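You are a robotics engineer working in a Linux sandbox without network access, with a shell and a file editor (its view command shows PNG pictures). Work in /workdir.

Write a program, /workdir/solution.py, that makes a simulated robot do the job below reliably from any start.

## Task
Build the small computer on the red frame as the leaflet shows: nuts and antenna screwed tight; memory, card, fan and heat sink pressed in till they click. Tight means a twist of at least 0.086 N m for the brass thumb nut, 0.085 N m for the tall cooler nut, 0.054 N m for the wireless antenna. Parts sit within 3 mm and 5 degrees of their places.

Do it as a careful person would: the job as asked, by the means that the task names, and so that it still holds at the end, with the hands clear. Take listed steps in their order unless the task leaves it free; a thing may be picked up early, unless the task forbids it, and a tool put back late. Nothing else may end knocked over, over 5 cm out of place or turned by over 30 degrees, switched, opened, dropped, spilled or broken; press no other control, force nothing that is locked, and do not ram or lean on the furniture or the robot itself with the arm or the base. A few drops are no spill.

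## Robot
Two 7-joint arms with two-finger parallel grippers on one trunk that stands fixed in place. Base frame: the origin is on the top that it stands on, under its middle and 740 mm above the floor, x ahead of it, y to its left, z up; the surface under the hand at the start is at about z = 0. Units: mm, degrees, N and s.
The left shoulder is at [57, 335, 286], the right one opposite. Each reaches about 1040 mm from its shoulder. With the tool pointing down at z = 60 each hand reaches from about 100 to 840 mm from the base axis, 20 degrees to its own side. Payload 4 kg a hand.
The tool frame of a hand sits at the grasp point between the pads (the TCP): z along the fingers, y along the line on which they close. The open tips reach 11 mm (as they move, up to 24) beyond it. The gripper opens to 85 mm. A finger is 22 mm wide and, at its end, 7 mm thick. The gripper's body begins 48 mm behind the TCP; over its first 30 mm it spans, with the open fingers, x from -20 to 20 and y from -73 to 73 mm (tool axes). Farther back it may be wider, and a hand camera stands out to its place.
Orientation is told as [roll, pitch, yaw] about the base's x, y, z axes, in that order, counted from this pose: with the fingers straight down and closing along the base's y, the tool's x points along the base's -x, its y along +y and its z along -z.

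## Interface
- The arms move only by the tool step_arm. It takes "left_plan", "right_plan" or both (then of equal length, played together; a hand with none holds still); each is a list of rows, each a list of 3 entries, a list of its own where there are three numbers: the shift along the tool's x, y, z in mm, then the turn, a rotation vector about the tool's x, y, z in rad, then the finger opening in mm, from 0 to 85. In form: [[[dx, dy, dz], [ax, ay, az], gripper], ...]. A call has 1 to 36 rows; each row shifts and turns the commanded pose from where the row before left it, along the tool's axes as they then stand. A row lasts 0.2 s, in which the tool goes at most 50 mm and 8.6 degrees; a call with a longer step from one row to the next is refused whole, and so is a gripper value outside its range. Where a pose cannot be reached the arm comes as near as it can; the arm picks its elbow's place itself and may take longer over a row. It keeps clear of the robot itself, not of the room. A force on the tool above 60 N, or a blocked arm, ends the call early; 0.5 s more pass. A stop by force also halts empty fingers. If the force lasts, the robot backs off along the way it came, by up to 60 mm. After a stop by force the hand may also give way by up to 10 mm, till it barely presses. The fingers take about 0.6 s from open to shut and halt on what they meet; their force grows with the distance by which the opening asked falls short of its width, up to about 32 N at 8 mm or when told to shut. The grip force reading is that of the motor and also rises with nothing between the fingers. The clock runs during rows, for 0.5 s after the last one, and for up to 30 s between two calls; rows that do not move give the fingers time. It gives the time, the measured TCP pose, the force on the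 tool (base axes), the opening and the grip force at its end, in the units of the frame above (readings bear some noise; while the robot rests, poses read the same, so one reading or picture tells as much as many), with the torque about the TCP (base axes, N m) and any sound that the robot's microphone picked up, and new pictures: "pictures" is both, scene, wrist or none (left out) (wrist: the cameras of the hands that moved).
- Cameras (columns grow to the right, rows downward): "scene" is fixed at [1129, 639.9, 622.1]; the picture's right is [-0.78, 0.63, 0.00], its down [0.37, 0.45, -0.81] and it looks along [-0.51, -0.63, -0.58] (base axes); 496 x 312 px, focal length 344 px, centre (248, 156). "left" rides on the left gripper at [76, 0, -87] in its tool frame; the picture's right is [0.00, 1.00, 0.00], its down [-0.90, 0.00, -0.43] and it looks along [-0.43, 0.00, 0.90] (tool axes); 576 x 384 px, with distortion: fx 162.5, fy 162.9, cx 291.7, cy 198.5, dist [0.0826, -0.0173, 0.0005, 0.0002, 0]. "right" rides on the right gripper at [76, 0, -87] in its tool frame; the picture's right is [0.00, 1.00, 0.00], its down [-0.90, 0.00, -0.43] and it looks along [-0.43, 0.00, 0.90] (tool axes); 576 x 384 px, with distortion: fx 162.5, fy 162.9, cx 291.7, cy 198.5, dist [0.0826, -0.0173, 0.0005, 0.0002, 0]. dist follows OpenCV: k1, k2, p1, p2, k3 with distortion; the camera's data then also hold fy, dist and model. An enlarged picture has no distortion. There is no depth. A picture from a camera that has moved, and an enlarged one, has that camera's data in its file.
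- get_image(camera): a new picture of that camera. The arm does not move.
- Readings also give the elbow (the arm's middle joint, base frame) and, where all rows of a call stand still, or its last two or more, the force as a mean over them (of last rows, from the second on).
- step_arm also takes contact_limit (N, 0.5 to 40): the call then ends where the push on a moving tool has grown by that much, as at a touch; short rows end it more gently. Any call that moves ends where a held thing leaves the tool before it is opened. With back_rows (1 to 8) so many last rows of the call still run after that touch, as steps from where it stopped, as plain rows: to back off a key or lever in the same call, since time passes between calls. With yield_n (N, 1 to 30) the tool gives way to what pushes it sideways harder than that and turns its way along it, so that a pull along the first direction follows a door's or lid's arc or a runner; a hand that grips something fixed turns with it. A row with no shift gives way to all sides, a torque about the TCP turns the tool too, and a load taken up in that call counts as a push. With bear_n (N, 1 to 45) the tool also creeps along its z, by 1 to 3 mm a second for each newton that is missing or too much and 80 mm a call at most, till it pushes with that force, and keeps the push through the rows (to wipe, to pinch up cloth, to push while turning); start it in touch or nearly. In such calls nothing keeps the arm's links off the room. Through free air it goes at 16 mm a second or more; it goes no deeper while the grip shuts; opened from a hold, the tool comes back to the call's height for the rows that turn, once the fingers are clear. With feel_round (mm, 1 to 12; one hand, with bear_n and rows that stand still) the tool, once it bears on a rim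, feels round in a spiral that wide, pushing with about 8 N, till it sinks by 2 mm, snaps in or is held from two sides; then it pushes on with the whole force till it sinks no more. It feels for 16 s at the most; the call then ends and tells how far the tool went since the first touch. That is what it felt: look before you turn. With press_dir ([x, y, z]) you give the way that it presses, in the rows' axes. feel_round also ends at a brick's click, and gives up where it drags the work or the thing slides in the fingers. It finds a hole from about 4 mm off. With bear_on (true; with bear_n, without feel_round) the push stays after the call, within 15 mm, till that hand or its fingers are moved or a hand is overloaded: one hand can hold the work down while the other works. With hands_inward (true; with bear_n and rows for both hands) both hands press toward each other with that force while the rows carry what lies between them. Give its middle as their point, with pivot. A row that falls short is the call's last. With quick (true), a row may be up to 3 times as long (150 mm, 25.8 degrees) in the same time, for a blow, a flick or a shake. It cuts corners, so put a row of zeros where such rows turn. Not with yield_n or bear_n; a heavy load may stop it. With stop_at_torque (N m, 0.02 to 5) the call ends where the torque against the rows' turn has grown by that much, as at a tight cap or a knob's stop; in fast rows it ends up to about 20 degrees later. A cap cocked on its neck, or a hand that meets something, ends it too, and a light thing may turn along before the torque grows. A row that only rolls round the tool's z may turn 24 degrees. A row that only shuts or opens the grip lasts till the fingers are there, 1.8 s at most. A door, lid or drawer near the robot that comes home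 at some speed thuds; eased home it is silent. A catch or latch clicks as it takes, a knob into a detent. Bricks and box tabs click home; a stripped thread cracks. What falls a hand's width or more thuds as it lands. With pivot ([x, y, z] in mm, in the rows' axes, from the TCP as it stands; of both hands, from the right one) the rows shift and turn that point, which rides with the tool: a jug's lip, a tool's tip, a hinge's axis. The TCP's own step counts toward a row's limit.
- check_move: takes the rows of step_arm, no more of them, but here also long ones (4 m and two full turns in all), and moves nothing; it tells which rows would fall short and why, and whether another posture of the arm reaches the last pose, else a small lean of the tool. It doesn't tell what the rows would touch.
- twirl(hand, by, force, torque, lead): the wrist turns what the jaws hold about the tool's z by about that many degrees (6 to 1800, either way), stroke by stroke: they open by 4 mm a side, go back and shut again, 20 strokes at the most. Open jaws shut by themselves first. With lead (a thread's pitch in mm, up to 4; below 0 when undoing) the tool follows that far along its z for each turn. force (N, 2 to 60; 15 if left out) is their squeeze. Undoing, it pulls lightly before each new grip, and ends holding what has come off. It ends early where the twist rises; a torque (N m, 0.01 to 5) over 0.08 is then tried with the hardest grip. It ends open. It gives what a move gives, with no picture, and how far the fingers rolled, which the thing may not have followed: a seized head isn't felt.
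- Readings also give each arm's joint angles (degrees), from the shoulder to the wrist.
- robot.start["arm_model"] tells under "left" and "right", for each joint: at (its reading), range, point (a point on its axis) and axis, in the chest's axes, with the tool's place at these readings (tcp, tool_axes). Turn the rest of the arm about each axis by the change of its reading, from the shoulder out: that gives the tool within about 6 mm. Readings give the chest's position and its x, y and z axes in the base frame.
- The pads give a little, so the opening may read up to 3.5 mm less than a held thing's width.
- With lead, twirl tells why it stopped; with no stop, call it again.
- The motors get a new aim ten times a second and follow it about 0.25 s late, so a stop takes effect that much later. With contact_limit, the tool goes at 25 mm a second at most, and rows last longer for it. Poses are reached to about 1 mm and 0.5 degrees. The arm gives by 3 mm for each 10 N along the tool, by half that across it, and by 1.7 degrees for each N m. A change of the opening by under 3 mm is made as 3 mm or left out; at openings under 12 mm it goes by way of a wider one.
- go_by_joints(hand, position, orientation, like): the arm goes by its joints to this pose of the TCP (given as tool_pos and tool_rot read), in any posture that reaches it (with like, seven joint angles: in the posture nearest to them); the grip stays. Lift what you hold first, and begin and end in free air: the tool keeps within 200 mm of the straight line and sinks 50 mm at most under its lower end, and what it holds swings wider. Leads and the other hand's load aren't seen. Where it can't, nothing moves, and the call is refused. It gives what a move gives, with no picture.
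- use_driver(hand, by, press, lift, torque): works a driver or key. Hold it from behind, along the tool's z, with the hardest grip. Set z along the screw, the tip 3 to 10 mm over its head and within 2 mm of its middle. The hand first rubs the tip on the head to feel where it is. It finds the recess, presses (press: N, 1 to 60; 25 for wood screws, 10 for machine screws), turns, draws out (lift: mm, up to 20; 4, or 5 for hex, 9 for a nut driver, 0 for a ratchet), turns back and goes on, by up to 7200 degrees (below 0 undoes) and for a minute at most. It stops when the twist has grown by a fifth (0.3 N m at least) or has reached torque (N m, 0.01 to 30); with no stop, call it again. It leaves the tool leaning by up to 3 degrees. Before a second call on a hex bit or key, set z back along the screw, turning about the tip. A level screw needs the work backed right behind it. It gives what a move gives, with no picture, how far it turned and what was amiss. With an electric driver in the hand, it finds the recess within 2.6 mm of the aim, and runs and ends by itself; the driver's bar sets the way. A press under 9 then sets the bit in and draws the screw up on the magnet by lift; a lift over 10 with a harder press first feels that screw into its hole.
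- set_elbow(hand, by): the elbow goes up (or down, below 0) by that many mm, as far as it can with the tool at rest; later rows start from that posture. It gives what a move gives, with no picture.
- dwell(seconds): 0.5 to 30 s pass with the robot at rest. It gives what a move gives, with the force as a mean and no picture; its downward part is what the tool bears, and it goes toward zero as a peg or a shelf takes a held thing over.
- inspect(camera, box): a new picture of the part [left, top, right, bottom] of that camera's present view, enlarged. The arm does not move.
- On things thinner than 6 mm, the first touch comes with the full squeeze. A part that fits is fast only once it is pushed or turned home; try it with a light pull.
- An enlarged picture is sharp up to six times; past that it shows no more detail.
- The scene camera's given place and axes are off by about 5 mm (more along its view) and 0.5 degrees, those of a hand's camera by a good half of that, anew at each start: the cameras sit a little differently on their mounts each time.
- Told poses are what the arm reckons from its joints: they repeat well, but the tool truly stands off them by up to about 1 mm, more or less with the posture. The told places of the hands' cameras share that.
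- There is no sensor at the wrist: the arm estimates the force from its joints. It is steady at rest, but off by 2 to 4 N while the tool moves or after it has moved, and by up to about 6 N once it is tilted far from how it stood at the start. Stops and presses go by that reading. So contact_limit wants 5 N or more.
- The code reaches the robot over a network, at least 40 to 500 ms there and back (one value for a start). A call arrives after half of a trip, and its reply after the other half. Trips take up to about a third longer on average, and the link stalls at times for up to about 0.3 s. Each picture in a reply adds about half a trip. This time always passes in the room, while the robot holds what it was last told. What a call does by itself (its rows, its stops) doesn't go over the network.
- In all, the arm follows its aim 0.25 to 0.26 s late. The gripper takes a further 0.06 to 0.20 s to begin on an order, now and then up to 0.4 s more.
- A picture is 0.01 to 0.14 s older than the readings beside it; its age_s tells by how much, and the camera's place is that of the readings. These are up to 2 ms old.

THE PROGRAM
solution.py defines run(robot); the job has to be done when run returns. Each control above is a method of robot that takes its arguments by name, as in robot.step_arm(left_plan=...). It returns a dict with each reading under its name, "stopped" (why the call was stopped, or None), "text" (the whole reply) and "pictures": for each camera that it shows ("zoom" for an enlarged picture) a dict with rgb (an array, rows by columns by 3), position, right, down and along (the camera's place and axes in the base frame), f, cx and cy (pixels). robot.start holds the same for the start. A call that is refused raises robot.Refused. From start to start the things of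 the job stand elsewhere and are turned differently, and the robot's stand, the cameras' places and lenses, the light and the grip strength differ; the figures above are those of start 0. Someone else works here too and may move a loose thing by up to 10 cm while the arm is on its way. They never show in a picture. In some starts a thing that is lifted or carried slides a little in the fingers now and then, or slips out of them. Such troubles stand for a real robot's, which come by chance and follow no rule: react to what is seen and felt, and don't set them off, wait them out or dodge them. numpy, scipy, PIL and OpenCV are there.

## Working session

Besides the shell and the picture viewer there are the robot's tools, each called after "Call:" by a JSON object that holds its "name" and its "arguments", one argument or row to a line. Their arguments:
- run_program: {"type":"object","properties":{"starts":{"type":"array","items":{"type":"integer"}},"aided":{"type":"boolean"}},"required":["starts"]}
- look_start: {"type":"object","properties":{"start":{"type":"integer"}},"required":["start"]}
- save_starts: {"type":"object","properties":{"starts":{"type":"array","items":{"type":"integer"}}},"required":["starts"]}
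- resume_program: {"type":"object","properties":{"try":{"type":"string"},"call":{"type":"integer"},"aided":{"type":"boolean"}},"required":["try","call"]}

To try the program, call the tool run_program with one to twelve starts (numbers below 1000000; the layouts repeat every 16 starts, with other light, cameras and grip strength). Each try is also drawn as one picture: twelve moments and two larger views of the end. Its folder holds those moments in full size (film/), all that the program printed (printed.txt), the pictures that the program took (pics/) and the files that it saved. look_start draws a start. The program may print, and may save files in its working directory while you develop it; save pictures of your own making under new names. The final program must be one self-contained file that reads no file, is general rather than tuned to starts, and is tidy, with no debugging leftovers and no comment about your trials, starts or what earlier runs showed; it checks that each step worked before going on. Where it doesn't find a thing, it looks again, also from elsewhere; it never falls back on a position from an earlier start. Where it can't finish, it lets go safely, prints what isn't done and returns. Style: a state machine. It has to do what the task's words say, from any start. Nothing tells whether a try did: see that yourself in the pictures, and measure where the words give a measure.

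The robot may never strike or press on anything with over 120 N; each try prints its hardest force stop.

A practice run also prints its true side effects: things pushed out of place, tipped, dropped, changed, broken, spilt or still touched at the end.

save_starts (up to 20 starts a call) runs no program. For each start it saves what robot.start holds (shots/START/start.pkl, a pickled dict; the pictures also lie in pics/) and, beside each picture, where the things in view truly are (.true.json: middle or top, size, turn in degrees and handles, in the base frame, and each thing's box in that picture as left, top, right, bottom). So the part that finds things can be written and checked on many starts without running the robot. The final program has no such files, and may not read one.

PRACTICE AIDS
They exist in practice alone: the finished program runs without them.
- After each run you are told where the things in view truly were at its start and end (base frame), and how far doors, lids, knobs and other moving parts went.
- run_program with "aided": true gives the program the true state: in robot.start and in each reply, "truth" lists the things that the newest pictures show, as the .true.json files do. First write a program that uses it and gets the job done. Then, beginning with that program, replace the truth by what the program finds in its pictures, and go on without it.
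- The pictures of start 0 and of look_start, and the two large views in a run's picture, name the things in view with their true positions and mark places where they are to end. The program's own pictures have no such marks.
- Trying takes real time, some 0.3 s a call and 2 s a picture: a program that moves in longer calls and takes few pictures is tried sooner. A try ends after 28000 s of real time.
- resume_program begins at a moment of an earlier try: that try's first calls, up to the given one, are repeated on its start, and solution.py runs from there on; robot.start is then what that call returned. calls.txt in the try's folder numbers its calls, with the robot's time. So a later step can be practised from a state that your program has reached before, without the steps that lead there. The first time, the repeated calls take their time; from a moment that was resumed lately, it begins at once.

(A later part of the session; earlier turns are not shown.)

```bash
cd /workdir && cat src/b_shapes.py
```

```text
# --------------------------------------------------------------------------
# The things. Each shape has its origin at the middle of its foot, and the axes that it has in the finished computer.
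# --------------------------------------------------------------------------

MAT_TOP = 6.0
PLATE_TOP = 14.0
BOARD_SEAT = 24.0
POSTS = ((-75, -75), (75, 75), (75, -75), (-77, 27))


def frame_shape():
    """The red frame; its origin is on the table, under the middle of the motherboard's place."""
    shape = Shape(3.0)
    shape.solid((-99, 99), (-94, 194), (MAT_TOP, PLATE_TOP))
    shape.square((-99.1, 99.1), (-94, 194), PLATE_TOP)
    shape.paint('red', (-99, 99), (-94, 194), (PLATE_TOP, PLATE_TOP), 12)
    for xs, ys in (((-108, -104), (-94, 194)), ((104, 108), (-94, 194)), ((-99, 99), (-103, -99)), ((-99, 99), (199, 203))):
        shape.paint('mat', xs, ys, (MAT_TOP, MAT_TOP), 8)
    shape.well(span(-42, 107.2), span(148, 61.2), (PLATE_TOP, 21.5), span(-42, 101.2), span(148, 55.2), 'black')
    for x in (42, 82):
        shape.well(span(x, 14), span(148, 77), (PLATE_TOP, 34), span(x, 8.1), span(148, 71.1), 'black')
    shape.spacing = 1.0
    for index, (x, y) in enumerate(POSTS):
        shape.rod(x, y, (PLATE_TOP, BOARD_SEAT - 0.3), 3.25, rims=(1,))
        shape.rod(x, y, (BOARD_SEAT, 34.0 if index < 2 else 27.5), 2.0 if index < 2 else 1.8, rims=(1,))
    return shape


def board_shape():
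    shape, top = Shape(2.0), 1.6
    shape.solid((-85, 85), (-85, 85), (0, top))
    shape.square((-85.1, 85.1), (-85.1, 85.1), top)
    for xs, ys in (((-84, -52), (-60, 38)), ((2, 84), (-24, 38)), ((-70, 52), (52, 64)), ((52, 84), (-68, -56))):
        shape.paint('green', xs, ys, (top, top), 8)
    for y in (45.9, 69.9):
        shape.well(span(-12.9, 139.1), span(y, 9.0), (top, 8.3), span(-12.9, 130.5), span(y, 2.2), 'pale')
    shape.well(span(62, 9), span(-10, 93), (top, 9.0), span(62, 4.2), span(-10, 87.8), 'black')
    for side in (-1, 1):
        shape.solid(span(36.2 + 13 * side, 2.6), span(-40, 28.6), (top, 5.0))
        shape.solid(span(36.2, 28.6), span(-40 + 13 * side, 2.6), (top, 5.0))
    shape.square(span(36.2, 12.3), span(-40, 12.3), 2.6)
    shape.box(span(-2.5, 74), span(-74, 21.2), (top, 31.4))
    shape.solid(span(-25, 46.8), span(-5, 46.8), (top, 4.7))
    shape.square(span(-25, 46.8), span(-5, 46.8), top)
    shape.square(span(-25, 38.3), span(-5, 38.3), 4.8)
    for side in (-1, 1):
        shape.solid(span(-25, 46.8), span(-5 + 22 * side, 2.8), (top, 7.3))
        shape.line((-48.4, -5 + 23.4 * side, 7.3), (-1.6, -5 + 23.4 * side, 7.3))
    shape.spacing = 1.2
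    for x, y in POSTS:
        shape.ring(np.array([x, y, top]), 5.2)
        shape.ring(np.array([x, y, top]), 2.5)
    for x in (-65, 15):
        shape.rod(x, -5, (top, 9.2), 3.1, rims=(1,))
        shape.rod(x, -5, (9.2, 23.4), 2.0, rims=(1,))
        shape.solid(span(x, 2), span(-5, 2), (23, 26))
    for index in range(7):
        shape.rod(-55.7 + 9.93 * index, -50, (top, 8.7), 2.45, rims=(1,))
    shape.rod(-30.3, -74.6, (31.4, 36.5), 2.95)
    return shape


def thumb_nut_shape():
    shape = Shape(1.0)
    shape.rod(0, 0, (0, 4), 4.5, rims=(0,))
    shape.rod(0, 0, (4, 16), 7.4, 'olive')
    for z, radius in ((0, 3.4), (16, 4.0), (16, 6.0)):
        shape.dab('brass', circle(radius, z, 8))
    for z in (0, 16):
        shape.ring(z * Z, 2.25)
        shape.dab('black', circle(0.7, z, 4))
    shape.dab('olive', circle(4.5, 2, 9))
    return shape


def tall_nut_shape():
    shape = Shape(1.0)
    shape.rod(0, 0, (0, 20.3), 5.5, rims=(0,))
    shape.rod(0, 0, (20.3, 35.6), 7.0, rims=(0,))
    shape.ring(36.5 * Z, 6.5)
    shape.solid((-4.5, 4.5), (-4.5, 4.5), (30, 36.5))
    for radius in (1.5, 3.2, 4.8):
        shape.dab('steel', circle(radius, 36.5, 8))
    return shape


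def antenna_shape():
    shape = Shape(1.2)
    shape.rod(0, 0, (0, 9.3), 6.05)
    shape.rod(0, 0, (9.3, 31.3), 6.05, 'black', rims=(1,))
    shape.rod(0, 0, (31.3, 54.5), 4.6, 'black', rims=(1,))
    shape.solid((-2, 2), (-2, 2), (54, 58))
    shape.dab('black', circle(1.5, 58, 6))
    return shape


def processor_shape():
    shape = Shape(1.2)
    for half, cut, low, high, edges in ((20.05, 6.3, 0, 1.4, (0.7,)), (17.6, 5.6, 1.4, 6, (6,))):
        shape.solid((-half, half), (cut - half, half), (low, high))
        shape.solid((-half, half - cut), (-half, half), (low, high))
        for z in edges:
            reach = half + 0.01
            shape.outline([(-reach, -reach, z), (reach - cut, -reach, z), (reach, cut - reach, z), (reach, reach, z), (-reach, reach, z)])
    shape.paint('steel', (-16, 16), (-4, 16), (6, 6), 7)
    shape.paint('steel', (-16, 2), (-16, -4), (6, 6), 7)
    shape.paint('green', (-18, 14), (-14, 18), (0, 0), 5)
    shape.dab('brass', [(12.3 + along + inward, -12.3 + along - inward, 6) for along in (-2, -1, 0, 1, 2) for inward in (0, -0.8)])
    for along in (-12, -6, 0, 6, 12):
        shape.dab('green', [(along, 19, 1.4), (along, -19, 1.4), (19, along, 1.4), (-19, along, 1.4)])
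    return shape


def heat_sink_shape():
    shape = Shape(1.2)
    shape.solid((-11, 11), (-11, 11), (0, 17))
    shape.square((-11, 11), (-11, 11), 0)
    for y in np.linspace(-10.45, 10.45, 7):
        shape.square((-11, 11), span(y, 1.1), 17)
        for x, face in itertools.product((-11, 11), span(y, 1.1)):
            shape.line((x, face, 0 if abs(face) > 10.5 else 8), (x, face, 17))
    for side in (-1, 1):
        shape.paint('blue', (-11, 11), (11 * side,) * 2, (0, 17))
        shape.paint('blue', (11 * side,) * 2, (-11, 11), (0, 17))
    for z in (0, 17):
        shape.paint('blue', (-11, 11), (-11, 11), (z, z))
    return shape


def cooler_shape():
    shape, sides = Shape(1.5), span(0, 53.9)
    shape.box(sides, sides, (4, 22))
    shape.well(sides, sides, (22, 26), span(0, 49.9), span(0, 49.9))
    shape.paint('copper', (-23, 23), (-23, 23), (22, 22), 6)
    for y in np.linspace(-23.4, 23.4, 16):
        for side in (-0.6, 0.6):
            shape.line((-8, y + side, 22), (8, y + side, 22))
    for side in (-1, 1):
        shape.box(sorted((20 * side, 46.75 * side)), (-8.8, 8.8), (0, 2.7), foot=False)
        shape.ring(np.array([40 * side, 0, 2.7]), 2.8)
        shape.dab('pale', [(x * side, y, 2.7) for x in (32, 38, 44) for y in (-6, 6)])
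        shape.paint('black', (-25, 25), (26.9 * side,) * 2, (23, 25), 5)
    shape.solid((-20, 20), (-20, 20), (0, 4))
    return shape


def fan_shape():
    shape = Shape(1.5)
    shape.box((-25, 25), (-25, 25), (0, 15))
    shape.ring(15 * Z, 23.4)
    for radius in (5, 12, 17):
        shape.dab('black', circle(radius, 15, 12))
    for x, y in itertools.product((-1, 1), repeat=2):
        shape.dab('pale', [(a * x, b * y, 15) for a, b in ((22, 22), (19, 19), (22.5, 15), (15, 22.5), (22, 19), (19, 22))])
    return shape


def memory_shape():
    shape = Shape(2.0)
    shape.box((-66.5, 66.5), (-3.1, 3.1), (13, 37.2), foot=False)
    shape.solid((-66.5, 66.5), (-3.1, 3.1), (6, 14))
    shape.solid((-64, 64), (-0.7, 0.7), (0, 6))
    shape.box((54.4, 66.6), (-3.4, 3.4), (29.4, 37.6))
    shape.paint('purple', (-65, 52), (0, 0), (37.2, 37.2), 3)
    shape.paint('orange', (56, 65), (-1, 1), (37.6, 37.6), 1.2)
    for side in (-1, 1):
        shape.panel(1, 3.1 * side, (-40.4, 20.8), (11.7, 24.1))
        for xs in ((-65, -43), (24, 52)):
            shape.paint('purple', xs, (3.1 * side,) * 2, (14, 34), 9)
        shape.paint('orange', (57, 64), (3.4 * side,) * 2, (31, 36), 1.5)
    return shape


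def card_shape():
    shape = Shape(2.0)
    shape.box((-8, -4), (-67.8, 67.8), (7.3, 64), 'dark')
    shape.box((-4, 8), (-66.5, 66.5), (8, 60.7))
    shape.paint('pale', (0, 6), (-64, 64), (60.7, 60.7), 3)
    for y in (-32, 32):
        shape.ring(np.array([8, y, 33]), 23.3, (Y, Z))
        shape.paint('black', (8, 8), span(y, 26), span(33, 26), 7)
    for y in (-61, 0, 61):
        shape.paint('pale', (8, 8), span(y, 6), (12, 56), 5)
    shape.solid((-5.8, -4.2), (-41.5, 41.5), (0, 7.3))
    shape.outline([(-5.81, -41.5, 7), (-5.81, -41.5, 0), (-5.81, 41.5, 0), (-5.81, 41.5, 7)])
    for x in (-5.8, -4.2):
        shape.paint('brass', (x, x), (-26, 40), (1, 3), 1.5)
    return shape


def drive_shape():
    shape = Shape(2.5)
    shape.box((-3.2, 3.2), (-34.7, 34.7), (22, 99.8), foot=False)
    shape.solid((-3.2, 3.2), (-34.7, 34.7), (0, 23))
    shape.paint('teal', (-1.5, 1.5), (-33, 33), (99.8, 99.8), 2)
    for side in (-1, 1):
        shape.panel(0, 3.2 * side, (-29.5, 29.5), (29.9, 80.2))
        shape.paint('teal', (0, 0), (34.7 * side,) * 2, (20, 98), 4)
        shape.paint('teal', (3.2 * side,) * 2, (-33, 33), (14, 27), 6)
        shape.paint('grey', (3.2 * side,) * 2, (-26, 26), (40, 56), 8)
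    return shape


def supply_shape():
    shape = Shape(2.0)
    shape.box((-49.6, 49.6), (-26.6, 26.6), (0, 39.6))
    for side in (-1, 1):
        shape.panel(1, 26.6 * side, (-35, 35), (14.2, 26.7))
        shape.paint('pale', (-48, 48), span(23.5 * side, 2), (39.6, 39.6), 4)
        shape.paint('pale', span(46 * side, 2), (-22, 22), (39.6, 39.6), 4)
    shape.paint('grey', (-38, 38), (-17, 17), (39.6, 39.6), 8)
    return shape


def holder_shape(length, width, height, floor=0.0):
    shape = Shape(2.0)
    shape.box(span(0, length), span(0, width), (floor, floor + height), 'pale')
    return shape


def mat_shape():
    shape, xs, ys = Shape(8.0), span(0, 320), span(0, 840)
    shape.solid(xs, ys, (0, MAT_TOP))
    shape.square(xs, ys, MAT_TOP)
    return shape


def leaflet_shapes():
    """The leaflet's lower margin, by which it is found, and the whole leaning sheet."""
    margin, sheet, slope = Shape(5.0), Shape(), np.array([-0.5, 0, 0.866])
    margin.solid((-12, 0), (-210, 210), (-1, 0))
    margin.line((0, -210, 0), (0, 210, 0))
    margin.paint('pale', (-5, -5), (-208, 208), (0, 0), 8)
    for y in (-210, 210):
        for _ in range(4):
            margin.line((0, y, 0), (0, y, 0) + 40 * slope)
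    for along in np.arange(9, 298, 9):
        sheet.solid((-150, (along - 9) * slope[0]), (-210, 210), ((along - 9) * slope[2], along * slope[2]))
    return margin, sheet


def pads_shape(opening):
    """The outlines of the finger pads, in the tool's frame."""
    shape, tip = Shape(1.0), tip_reach(opening)
    for side in (-1, 1):
        inner, grey, outer = (side * (opening / 2 + depth) for depth in (0.2, 1.7, 6.8))
        shape.line((11, grey, tip - 36), (11, grey, tip - 7))
        shape.line((11, outer, tip - 36), (11, outer, tip - 7))
        shape.line((11, grey, tip - 37.5), (11, outer, tip - 37.5))
        shape.line((9.7, grey, tip - 1.65), (9.7, outer, tip - 1.65))
        shape.line((6, inner, tip), (-6, inner, tip))
        shape.line((-11, inner, tip - 7), (-11, inner, tip - 26))
    return shape


def tip_reach(opening):
    """How far the finger tips stand beyond the TCP."""
    return np.sqrt(57.15 ** 2 - (opening / 2 - 4.9) ** 2) - 31.6


def finger_solids(opening, squeezed=None):
    """Boxes round the fingers and round their links, in the tool's frame, over the way from opening to squeezed."""
    squeezed = opening if squeezed is None else squeezed
    tip, inner, half = tip_reach(squeezed), squeezed / 2, opening / 2
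    fingers = (((-11, 11), (inner, half + 7), (tip - 38, tip)),
               ((-8, 8), (half + 6, half + 11), (tip - 14, tip - 5)),
               ((-8, 8), (half + 6, half + 14), (tip - 38, tip - 14)))
    links = (((-14, 14), (half + 3, half + 24), (tip - 55, tip - 33)),
             ((-20, 20), (max(half - 20, 3), max(half + 28, 55)), (-70, tip - 48)))
    return [np.array([[(xs[0], low, zs[0]), (xs[1], high, zs[1])] for xs, ys, zs in group for low, high in (ys, (-ys[1], -ys[0]))])
            for group in (fingers, links)]


PALM = np.array([[(-21, -58, -100), (21, 58, -48)], [(-33, -26, -100), (33, 26, -62)],
                 [(-57, -16, -116), (-33, 16, -86)], [(60, -13, -120), (100, 13, -82)]], float)
CUFF = np.array([[(-43, -25, -350), (43, 25, -84)], [(-25, -43, -350), (25, 43, -84)], [(38, -47, -168), (80, 47, -118)]], float)


def hand_solids(opening):
    return np.vstack([*finger_solids(opening), PALM, CUFF])


@lru_cache(None)
def hand_skin(opening, squeezed):
    """Points on the hand, in groups, each with how far a thing between its points may be from the nearest."""
    fingers, links = finger_solids(opening, squeezed)
    return (skin(fingers, 4.5), 1.2), (skin(np.vstack([links, PALM]), 13), 6.0), (skin(CUFF, 32), 14.0)


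FRAME, BOARD, MAT = frame_shape(), board_shape(), mat_shape()
LEAFLET_MARGIN, LEAFLET = leaflet_shapes()
```

```bash
cd /workdir && grep -n "slipped" runs/022_start81/log.txt | head -2; n=$(grep -n "set_back memory" runs/022_start81/log.txt | head -1 | cut -d: -f1); sed -n "$((n-8)),$((n+60))p" runs/022_start81/log.txt | grep -vE "^#.*step_" | cut -c1-220; cat t71.py; cat t63.py
```

```text
676:== set_back memory module t1342 real 2268 it slipped out of the fingers
#440 t1338 inspect left [143, 113, 436, 308]
  FOLLOW pic 136 first  err [ 1.  -0.4] foot +0.1 yaw +0.7 tilt 0/0
== carry memory module t1340 real 2264
== line_up memory module t1340 real 2264
== set_back memory module t1342 real 2268 it slipped out of the fingers
== recover memory module t1342 real 2268
#445 t1348 inspect left [54, 6, 474, 286]
  ALIGN True pic 137 sup 0.92 by [ 0.1 -0.1 -0.2] frame [636.  -14.   -0.1   0.1] err [0.2 0.6] foot -0.1 yaw +0.0 tilt 0/0
== locate memory module t1348 real 2274
#447 t1351 inspect left [211, 125, 367, 229]
#449 t1355 inspect left [175, 96, 403, 248]
  MATCH memory module False pic 138 -0.11 [685.4 275.2  37. ] err [-0.6 18.2] foot +12.2 yaw -179.3 tilt 0/104
#451 t1357 inspect left [107, 41, 472, 284]
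#453 t1361 inspect left [152, 72, 431, 258]
  CAND memory module [('0.70', [686.0, 253.0, 9.0], 'err [-0.1 -4.4] fo'), ('0.37', [743.0, 266.0, 14.0], 'err [56.6  8.8] fo')]
#455 t1363 inspect left [220, 122, 363, 217]
#457 t1367 inspect left [185, 97, 391, 235]
  MATCH memory module True pic 142 0.36 [685.9 255.1  13.5] err [-0.1 -1.9] foot -3.8 yaw -178.6 tilt 110/104
== set_back memory module t1367 real 2297 it is gone from where it was
== recover memory module t1367 real 2297
== locate memory module t1367 real 2297
#459 t1369 inspect left [170, 94, 403, 249]
#461 t1373 inspect left [212, 123, 368, 227]
  MATCH memory module True pic 144 0.34 [685.8 254.7  13.6] err [-0.2 -2.3] foot -3.0 yaw -179.6 tilt 109/104
== pick memory module t1373 real 2304
== set_back memory module t1373 real 2305 there is no way to take hold of it
== recover memory module t1373 real 2305
== locate memory module t1373 real 2305
#463 t1376 inspect left [211, 124, 367, 228]
#465 t1380 inspect left [170, 94, 403, 249]
  MATCH memory module True pic 146 0.34 [686.4 254.5  13.5] err [ 0.4 -2.5] foot -1.4 yaw -179.8 tilt 107/104
== pick memory module t1380 real 2312
== set_back memory module t1380 real 2313 there is no way to take hold of it
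== recover memory module t1380 real 2313
== locate memory module t1380 real 2313
#467 t1382 inspect left [170, 94, 404, 250]
#469 t1386 inspect left [210, 123, 368, 228]
  MATCH memory module True pic 148 0.36 [685.9 254.9  13.8] err [-0.1 -2.1] foot -3.0 yaw -178.7 tilt 110/104
== pick memory module t1386 real 2320
== set_back memory module t1386 real 2321 there is no way to take hold of it
== recover memory module t1386 real 2321
== locate memory module t1386 real 2321
#471 t1389 inspect left [212, 124, 368, 228]
#473 t1392 inspect left [171, 94, 403, 249]
  MATCH memory module True pic 150 0.35 [685.8 254.9  13.8] err [-0.2 -2.1] foot -3.0 yaw -178.6 tilt 109/104
== pick memory module t1392 real 2328
== set_back memory module t1392 real 2329 there is no way to take hold of it
== choose antenna t1392 real 2329
== locate antenna t1392 real 2329
from dq import *
# t71 run x y z first last : crops round a point in all pictures that show it
run=sys.argv[1]; p=np.array([float(a) for a in sys.argv[2:5]]); ims=[]; half=float(sys.argv[7]) if len(sys.argv)>7 else 45
for n in range(int(sys.argv[5]),int(sys.argv[6])):
    v=raw_view(run,n); px=v.project(p[None])[0]
    if v.holds(px[None])[0] and (p-v.eye)@v.pose[:3,2]>0:
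        s=v.scale(p); h=half*s; M=np.array([[130/h,0,130-px[0]*130/h],[0,130/h,130-px[1]*130/h]])
        im=cv2.warpAffine(v.rgb,M,(260,260),flags=cv2.INTER_CUBIC); im=np.ascontiguousarray(np.uint8(255*(im/255)**.8)); cv2.putText(im,'%d %.1f'%(n,s),(3,16),0,.55,(255,0,255),2); ims.append(im)
sheet(ims[:24],6)
from dq import *
ims=[]
for a in sys.argv[2:]:
    s,n=a.split(':'); run=f'{sys.argv[1]}_start{s}'; r=find(run,int(n)); v=[v for v in views_of(r) if v.n==int(n)][0]; k=KIND[r['kind']]
    out=r['out']
    if r['f']=='follow': out=v.tool@out
    im=overlay(v,[(k.shape,out)],sc=1.4,col=(255,0,255)); ims.append(np.uint8(255*(im/255)**.7)); print(a,r['f'],r.get('ok'),truth_of(r,k,out),carry(out,k.shape.middle))
sheet(ims,2)
```

```bash
cd /workdir && export OMP_NUM_THREADS=1 && python3 t63.py 022 81:142 81:146 81:144 81:148
```

```text
81:142 match 0.36122748920395137 {'name': 'memory module', 'centre': [686.0, 257.0, 14.0], 'size': [7.0, 133.0, 38.0], 'yaw': -90.0, 'tilt': 104, 'foot_top_z': [6.0, 22.0]} [685.86 255.14  13.54]
81:146 match 0.34073229537632876 {'name': 'memory module', 'centre': [686.0, 257.0, 14.0], 'size': [7.0, 133.0, 38.0], 'yaw': -90.0, 'tilt': 104, 'foot_top_z': [6.0, 22.0]} [686.37 254.49  13.51]
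81:144 match 0.3432083222662039 {'name': 'memory module', 'centre': [686.0, 257.0, 14.0], 'size': [7.0, 133.0, 38.0], 'yaw': -90.0, 'tilt': 104, 'foot_top_z': [6.0, 22.0]} [685.78 254.71  13.62]
81:148 match 0.3556637327649501 {'name': 'memory module', 'centre': [686.0, 257.0, 14.0], 'size': [7.0, 133.0, 38.0], 'yaw': -90.0, 'tilt': 104, 'foot_top_z': [6.0, 22.0]} [685.87 254.93  13.8 ]
```

View /workdir/v/a.png

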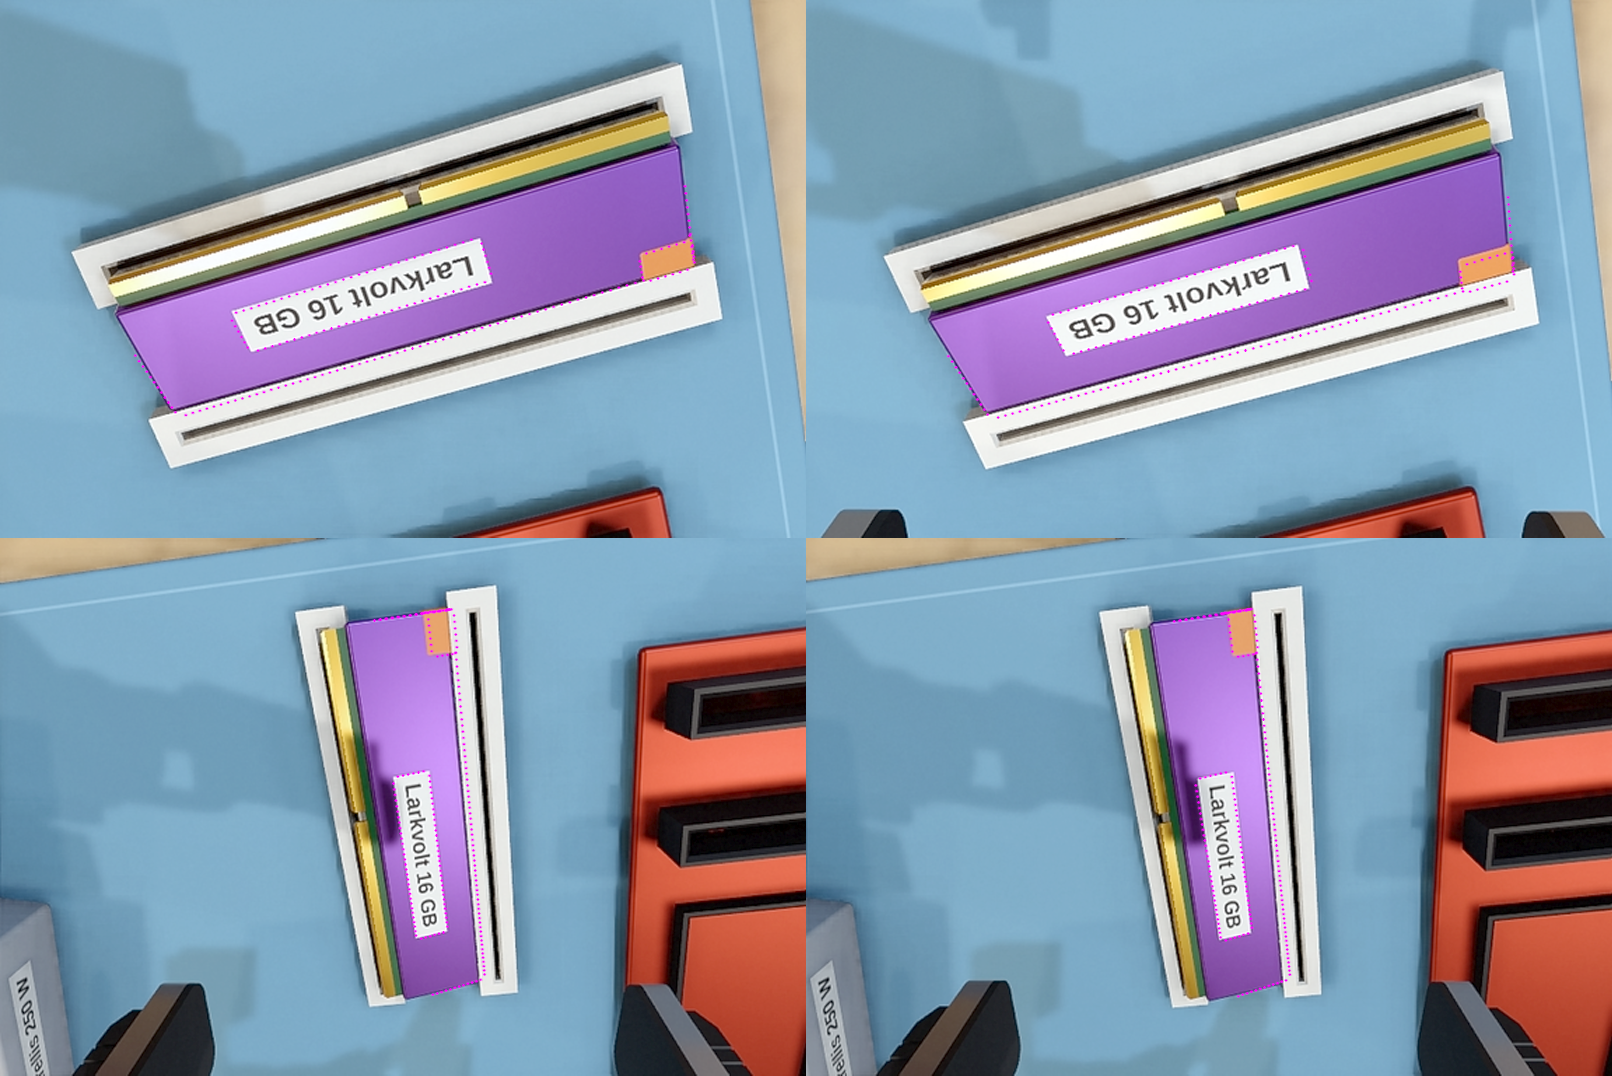

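```bash
cd /workdir && show(){ n=$(grep -n "set_back $2" runs/022_start$1/log.txt | sed -n "${5:-1}p" | cut -d: -f1); sed -n "$((n-$3)),$((n+$4))p" runs/022_start$1/log.txt | grep -v "inspect" | sed -E 's/J7 [-0-9.]*//; s/real [0-9]*//; s/stopped in row.*/STOP/; s/step_ //; s/the (left|right) tool went since the first touch//' | cut -c1-200; echo; }; show 85 brass 34 22; show 93 brass 34 8; show 88 brass 20 22
```

```text
  CONFIRM True pic 66 moved [ 1.1  2.7  0.7  0.  -0.4 -0.8] err [0.4 3.3] foot +2.1 yaw +0.0 tilt 90/90
#157 t416 l 6 {'contact_limit': 7} [621.4, 187.4, 33.7] [-0.4, -40.2, 89.1] F [-0.8, 1.0, 2.4] w 23.1  
#158 t418 l 3  [621.5, 187.3, 34.1] [-0.4, -40.2, 89.2] F [-0.9, 1.0, 3.0] w 13.9  
  FOLLOW pic 67 first  err [0.4 3.3] foot +2.1 yaw +0.0 tilt 90/90
#160 t419 l 4 {'contact_limit': 22} [621.1, 187.3, 52.1] [-0.4, -40.2, 89.1] F [-3.4, 1.7, 1.9] w 13.9  
== carry brass thumb nut t419 
== line_up brass thumb nut t419 
#161 t421 l 3  [620.3, 187.7, 129.8] [-0.6, -40.0, 89.1] F [0.0, 0.2, 2.3] w 13.9  
#162 t425 l 19  [759.5, 32.8, 86.4] [0.0, 49.9, 90.1] F [-0.2, 2.2, 2.0] w 13.9  
  FOLLOW pic 68 slid 0.4 1.3  err [ 0.4 -1.7] foot -2.6 yaw +0.0 tilt 1/1
  ALIGN True pic 68 sup 0.78 by [-0.1 -0.2 -0. ] frame [684.5 -64.1   0.4  -0.1] err [-0.1  0.4] foot +0.4 yaw +0.0 tilt 0/0
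#164 t428 l 5  [760.1, 33.5, 62.2] [-0.2, 48.9, 89.9] F [0.3, 2.7, 1.9] w 13.9  
  FOLLOW pic 69 slid 0.2 0.5  err [-0.3 -0.9] foot -2.4 yaw +0.0 tilt 1/1
  ALIGN True pic 69 sup 0.83 by [0.1 0.1 0.1] frame [684.6 -64.    0.5  -0.1] err [-0.   0.5] foot +0.5 yaw +0.0 tilt 0/0
== seat brass thumb nut t428 
#166 t430 l 2  [760.1, 33.2, 60.1] [-0.1, 48.2, 90.0] F [0.5, 1.4, 2.9] w 13.9  
#167 t432 l 8 {'contact_limit': 7} [760.6, 33.0, 54.0] [-0.3, 48.2, 89.7] F [0.4, 3.0, 8.3] w 13.9  
#168 t433 l 4 {'contact_limit': 9} [761.0, 33.0, 53.9] [-0.2, 48.3, 89.6] F [-0.3, 3.9, 14.2] w 13.9  
== let_go brass thumb nut t433 
  HEIGHT 6.3 rest 4.3 []
#169 t436 l 3  [760.6, 33.0, 54.0] [-0.2, 48.3, 89.6] F [0.3, 2.6, 2.2] w 23.1  
#170 t437 l 3  [759.8, 33.0, 71.9] [0.2, 47.9, 90.0] F [-0.3, 2.0, 0.4] w 23.1  
#171 t438 l 3  [760.6, 33.2, 80.3] [0.3, 48.0, 90.0] F [-1.5, 1.7, 1.0] w 23.1  
== verify brass thumb nut t438 
#172 t441 l 11  [763.9, 20.7, 106.0] [-10.8, 1.6, 74.9] F [-1.4, 1.4, 2.2] w 85.3  
#174 t445 l 13  [751.8, 14.6, 105.5] [-0.1, 9.4, 155.2] F [-0.3, 0.4, 2.0] w 85.3  
  ALIGN True pic 70 sup 0.80 by [-0.1  0.1 -0.7] frame [684.6 -63.9  -0.2  -0. ] err [-0.1  0.6] foot -0.2 yaw +0.1 tilt 0/0
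  MATCH brass thumb nut False pic 70 -0.02 [760.6  10.9  40.3] err [-40.4 -10.1] foot +29.3 yaw +0.0 tilt 0/90
== set_back brass thumb nut t445  it is not to be seen in its place
== recover brass thumb nut t445 
#176 t450 l 13  [654.5, -13.9, 228.9] [-4.6, 0.0, 59.5] F [-0.6, -0.1, 1.2] w 85.3  
  ALIGN True pic 72 sup 0.91 by [-0.1  0.4  0. ] frame [684.5 -63.5  -0.2   0. ] err [-0.2  0.9] foot -0.2 yaw +0.1 tilt 0/0
== locate brass thumb nut t450 
#178 t453 l 5  [763.3, 21.0, 104.6] [-11.1, 1.7, 74.9] F [-1.3, 0.4, 2.5] w 85.3  
#180 t456 l 13  [751.0, 14.7, 105.3] [0.0, 9.4, 155.1] F [-0.8, 1.0, 1.4] w 85.3  
  MATCH brass thumb nut False pic 73 -0.03 [760.6  10.9  40.3] err [-40.4 -10.1] foot +29.3 yaw +0.0 tilt 0/90
#182 t459 l 3  [751.6, 14.5, 165.2] [0.0, 11.5, 155.0] F [0.3, 1.2, 2.6] w 85.3  
#184 t462 l 13  [755.1, 2.5, 165.6] [12.8, 2.0, -124.7] F [-0.4, 1.1, 3.1] w 85.3  
  CAND brass thumb nut [('0.54', [801.0, 21.0, 13.0], 'err [-0.5  0.4] fo'), ('0.46', [728.0, 63.0, 22.0], 'err [-32.5  51.5] '), ('0.51', [762.0, 14.0, 32.0], 'err [2.  2.5] foot'), ('0.38', [883.0, 
#186 t465 l 3  [795.5, 12.2, 139.4] [17.6, 2.6, -122.3] F [-1.0, 1.3, 2.6] w 85.3  
#188 t469 l 13  [791.1, 24.5, 139.9] [0.1, 16.5, 156.8] F [-1.2, 1.7, 2.2] w 85.3  
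  MATCH brass thumb nut True pic 77 0.51 [800.9  21.4  13.4] err [-0.1  0.4] foot +3.2 yaw +0.0 tilt 90/90
== set_back brass thumb nut t469  it is gone from where it was
== recover brass thumb nut t469 

== carry brass thumb nut t289 
== line_up brass thumb nut t289 
#128 t290 l 3  [415.9, 303.2, 128.8] [-0.8, -44.8, 88.9] F [3.5, 0.6, 1.0] w 14.0  
#129 t296 l 26  [611.2, -120.2, 85.1] [0.5, 44.8, 90.7] F [-0.4, -1.7, -0.2] w 13.5  
  FOLLOW pic 63 slid 3.7 9.8  err [-0.2 -1.4] foot +1.6 yaw +0.0 tilt 10/1
== carry brass thumb nut t296 
== line_up brass thumb nut t296 
#131 t299 l 1  [610.7, -120.2, 108.3] [0.5, 44.7, 90.6] F [0.5, -1.2, -0.8] w 13.5  
#132 t300 l 5  [610.9, -122.9, 88.9] [-0.1, 35.7, 89.7] F [0.8, -0.9, -1.0] w 13.5  
  FOLLOW pic 64 slid 0.2 0.9  err [-0.8 -1.9] foot +2.7 yaw +0.0 tilt 1/10
  ALIGN True pic 64 sup 0.75 by [ 0.3 -1.2  0.1] frame [685.  -65.4   0.4   0.1] err [-0.3  0.1] foot +0.4 yaw +0.1 tilt 0/0
#134 t303 l 5  [610.6, -122.4, 63.6] [-0.2, 34.6, 90.1] F [-1.2, -0.1, 0.3] w 13.5  
  FOLLOW pic 65 slid 0.4 0.1  err [-0.7 -1.8] foot +4.1 yaw +0.0 tilt 0/11
  ALIGN True pic 65 sup 0.81 by [0.1 0.4 0. ] frame [685.  -65.    0.4   0.1] err [-0.2  0.6] foot +0.4 yaw +0.1 tilt 0/0
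== seat brass thumb nut t303 
#136 t306 l 2  [610.5, -123.1, 61.8] [-0.1, 34.3, 89.9] F [1.6, -1.3, -1.5] w 13.5  
#137 t308 l 8 {'contact_limit': 7} [610.8, -123.4, 61.5] [-0.2, 34.6, 89.8] F [1.5, -1.5, -0.6] w 13.5  STOP
#138 t310 l 7 {'contact_limit': 9} [610.8, -123.5, 61.5] [-0.1, 34.6, 89.8] F [1.4, -1.4, 0.8] w 13.5  STOP
#139 t316 l 10 {'bear_n': 8, 'feel_round': 3} [614.9, -118.0, 52.6] [-0.1, 34.4, 89.8] F [0.8, -2.2, 1.1] w 13.5  : [4.0, 5.4, -8.8] | STOP
== let_go brass thumb nut t316 
  HEIGHT 2.9 rest 4.3 []
#140 t318 l 3  [614.9, -118.0, 52.5] [-0.1, 34.4, 89.8] F [0.3, -2.4, 0.4] w 22.7  
#141 t319 l 3  [615.6, -117.2, 79.1] [-0.2, 34.4, 89.8] F [-0.4, 0.4, -2.1] w 22.7  
== verify brass thumb nut t319 
#142 t325 l 22  [400.2, 499.9, 328.6] [0.1, 0.0, -154.5] F [0.7, -1.2, 1.9] w 22.7  
#143 t328 r 12  [605.8, -139.3, 102.4] [0.2, -0.1, -160.3] F [-1.5, 0.1, -0.5] w 85.3  
#145 t332 r 13  [610.4, -127.0, 102.5] [-0.1, -0.2, 119.8] F [-1.2, -0.5, -0.3] w 85.3  
  ALIGN True pic 66 sup 0.86 by [ 0.3  0.6 -0.7] frame [685.4 -64.5  -0.2  -0. ] err [0.1 1. ] foot -0.2 yaw -0.0 tilt 0/0
  MATCH brass thumb nut True pic 66 0.86 [ 615.1 -130.1   34.1] err [0.1 0.9] foot +0.1 yaw +0.0 tilt 0/0
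== set_back brass thumb nut t332  it sits 10.5 mm aside, 0.7 mm high and 0 degrees off
== recover brass thumb nut t332 
#147 t338 r 12  [399.6, -501.3, 330.6] [0.0, 0.1, 154.2] F [-1.0, -0.3, 0.2] w 85.3  
#148 t344 l 27  [656.6, -13.6, 227.6] [-4.9, 0.1, 60.0] F [0.0, 1.1, -2.0] w 22.7  
  ALIGN True pic 68 sup 0.91 by [-1. -0.  0.] frame [684.8 -64.6  -0.2   0.4] err [-0.5  1. ] foot -0.2 yaw +0.4 tilt 0/0
== locate brass thumb nut t344 
#150 t352 l 27  [399.9, 500.3, 329.0] [0.0, 0.0, -154.5] F [1.1, -0.5, -0.7] w 22.7  
#151 t355 r 12  [606.1, -134.6, 100.0] [0.2, -0.1, -159.8] F [-1.8, 0.5, 0.9] w 85.3  

#163 t469 l 3  [629.3, 440.5, 110.2] [0.1, -44.9, -91.0] F [-1.1, 2.1, -2.9] w 14.0  
#164 t476 l 33  [739.2, 3.7, 88.7] [0.2, 45.2, -165.2] F [1.9, -0.6, 1.1] w 14.0  
  FOLLOW pic 71 slid 3.5 2.6  err [ 0.1 -0.2] foot +5.1 yaw +0.0 tilt 3/3
== carry brass thumb nut t476 
== line_up brass thumb nut t476 
#166 t483 l 24  [761.3, 30.0, 85.1] [0.3, 42.2, 89.7] F [0.3, 0.5, -2.2] w 14.0  
  FOLLOW pic 72 slid 0.5 1.7  err [-0.2 -0.1] foot +4.1 yaw +0.0 tilt 2/1
  ALIGN True pic 72 sup 0.81 by [-1.2  0.3 -0.1] frame [684.7 -65.1  -0.   -0.2] err [-0.  -0.1] foot -0.0 yaw -0.2 tilt 0/0
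#168 t486 l 5  [761.0, 30.7, 59.8] [0.2, 40.7, 89.6] F [-0.5, 0.6, -0.8] w 14.0  
  FOLLOW pic 73 slid 0.3 0.5  err [-0.2 -0.9] foot +5.0 yaw +0.0 tilt 1/1
  ALIGN True pic 73 sup 0.83 by [ 0.   0.1 -0.2] frame [684.9 -65.1  -0.2  -0.1] err [ 0.1 -0.1] foot -0.2 yaw -0.1 tilt 0/0
== seat brass thumb nut t486 
#170 t488 l 2  [761.1, 30.6, 59.4] [0.0, 40.3, 89.4] F [-3.1, 1.4, 2.1] w 14.0  
#171 t490 l 8 {'contact_limit': 7} [760.3, 31.3, 54.9] [0.0, 40.3, 89.3] F [-2.8, 2.1, 1.6] w 14.0  STOP
#172 t492 l 6 {'contact_limit': 9} [760.3, 31.3, 54.8] [0.1, 40.4, 89.5] F [-3.3, 1.8, 2.2] w 14.0  STOP
#173 t510 l 10 {'bear_n': 8, 'feel_round': 3} [758.9, 31.8, 53.1] [0.2, 41.4, 91.7] F [2.1, -2.8, -2.4] w 14.0  : [-1.4, 0.4, -1.7]
#174 t511 l 1  [758.6, 31.8, 53.1] [0.3, 41.5, 92.6] F [0.9, -3.3, -2.5] w 14.0  
== set_back brass thumb nut t511  it does not go in
== recover brass thumb nut t511 
#175 t512 l 2  [756.7, 34.0, 91.9] [0.5, 41.3, 92.7] F [-0.6, 1.1, -3.3] w 14.0  
#176 t514 l 3  [759.2, 31.6, 88.8] [0.4, 41.3, 92.2] F [-1.2, 1.2, -2.4] w 14.0  
#177 t517 l 12  [654.7, -14.7, 228.7] [-4.5, -0.2, 60.0] F [1.3, 0.5, -0.4] w 14.0  
  ALIGN True pic 74 sup 0.92 by [-3.3  2.9 -0.1] frame [682.8 -62.3  -0.3   1.3] err [ 0.  -0.3] foot -0.3 yaw +0.3 tilt 0/0
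== carry brass thumb nut t517 
== line_up brass thumb nut t517 
#179 t521 l 10  [755.6, 35.9, 84.1] [0.0, 40.2, 91.2] F [-0.5, 0.2, -2.1] w 14.0  
  FOLLOW pic 75 slid 0.3 1.1  err [ 0.1 -0.4] foot +4.7 yaw +0.0 tilt 1/3
  ALIGN True pic 75 sup 0.76 by [-0.1 -0.3 -0.1] frame [682.8 -62.6  -0.4   1.3] err [ 0.  -0.6] foot -0.4 yaw +0.3 tilt 0/0
#181 t524 l 5  [756.3, 35.1, 59.6] [-0.1, 38.9, 91.1] F [-1.5, 1.0, -1.9] w 14.0  
  FOLLOW pic 76 slid 0.4 0.7  err [-0.5 -0.9] foot +5.0 yaw +0.0 tilt 1/4
== carry brass thumb nut t524 
== set_back brass thumb nut t524  it cannot be put anywhere as it is held
== recover brass thumb nut t524 
#183 t530 l 3  [756.0, 35.0, 129.4] [-0.1, 38.8, 91.1] F [-1.0, 1.3, -3.7] w 14.0  
#184 t533 l 15  [620.0, 194.2, 54.6] [0.1, 39.2, 91.3] F [-1.8, 1.6, 0.1] w 14.0  
#185 t536 l 10 {'contact_limit': 7} [620.4, 193.9, 31.7] [0.1, 39.2, 91.3] F [-0.5, -0.6, -0.3] w 14.0  STOP
#186 t537 l 8 {'contact_limit': 9} [620.5, 194.0, 31.7] [0.0, 39.3, 91.2] F [-1.8, 0.1, 0.0] w 14.0  STOP
```

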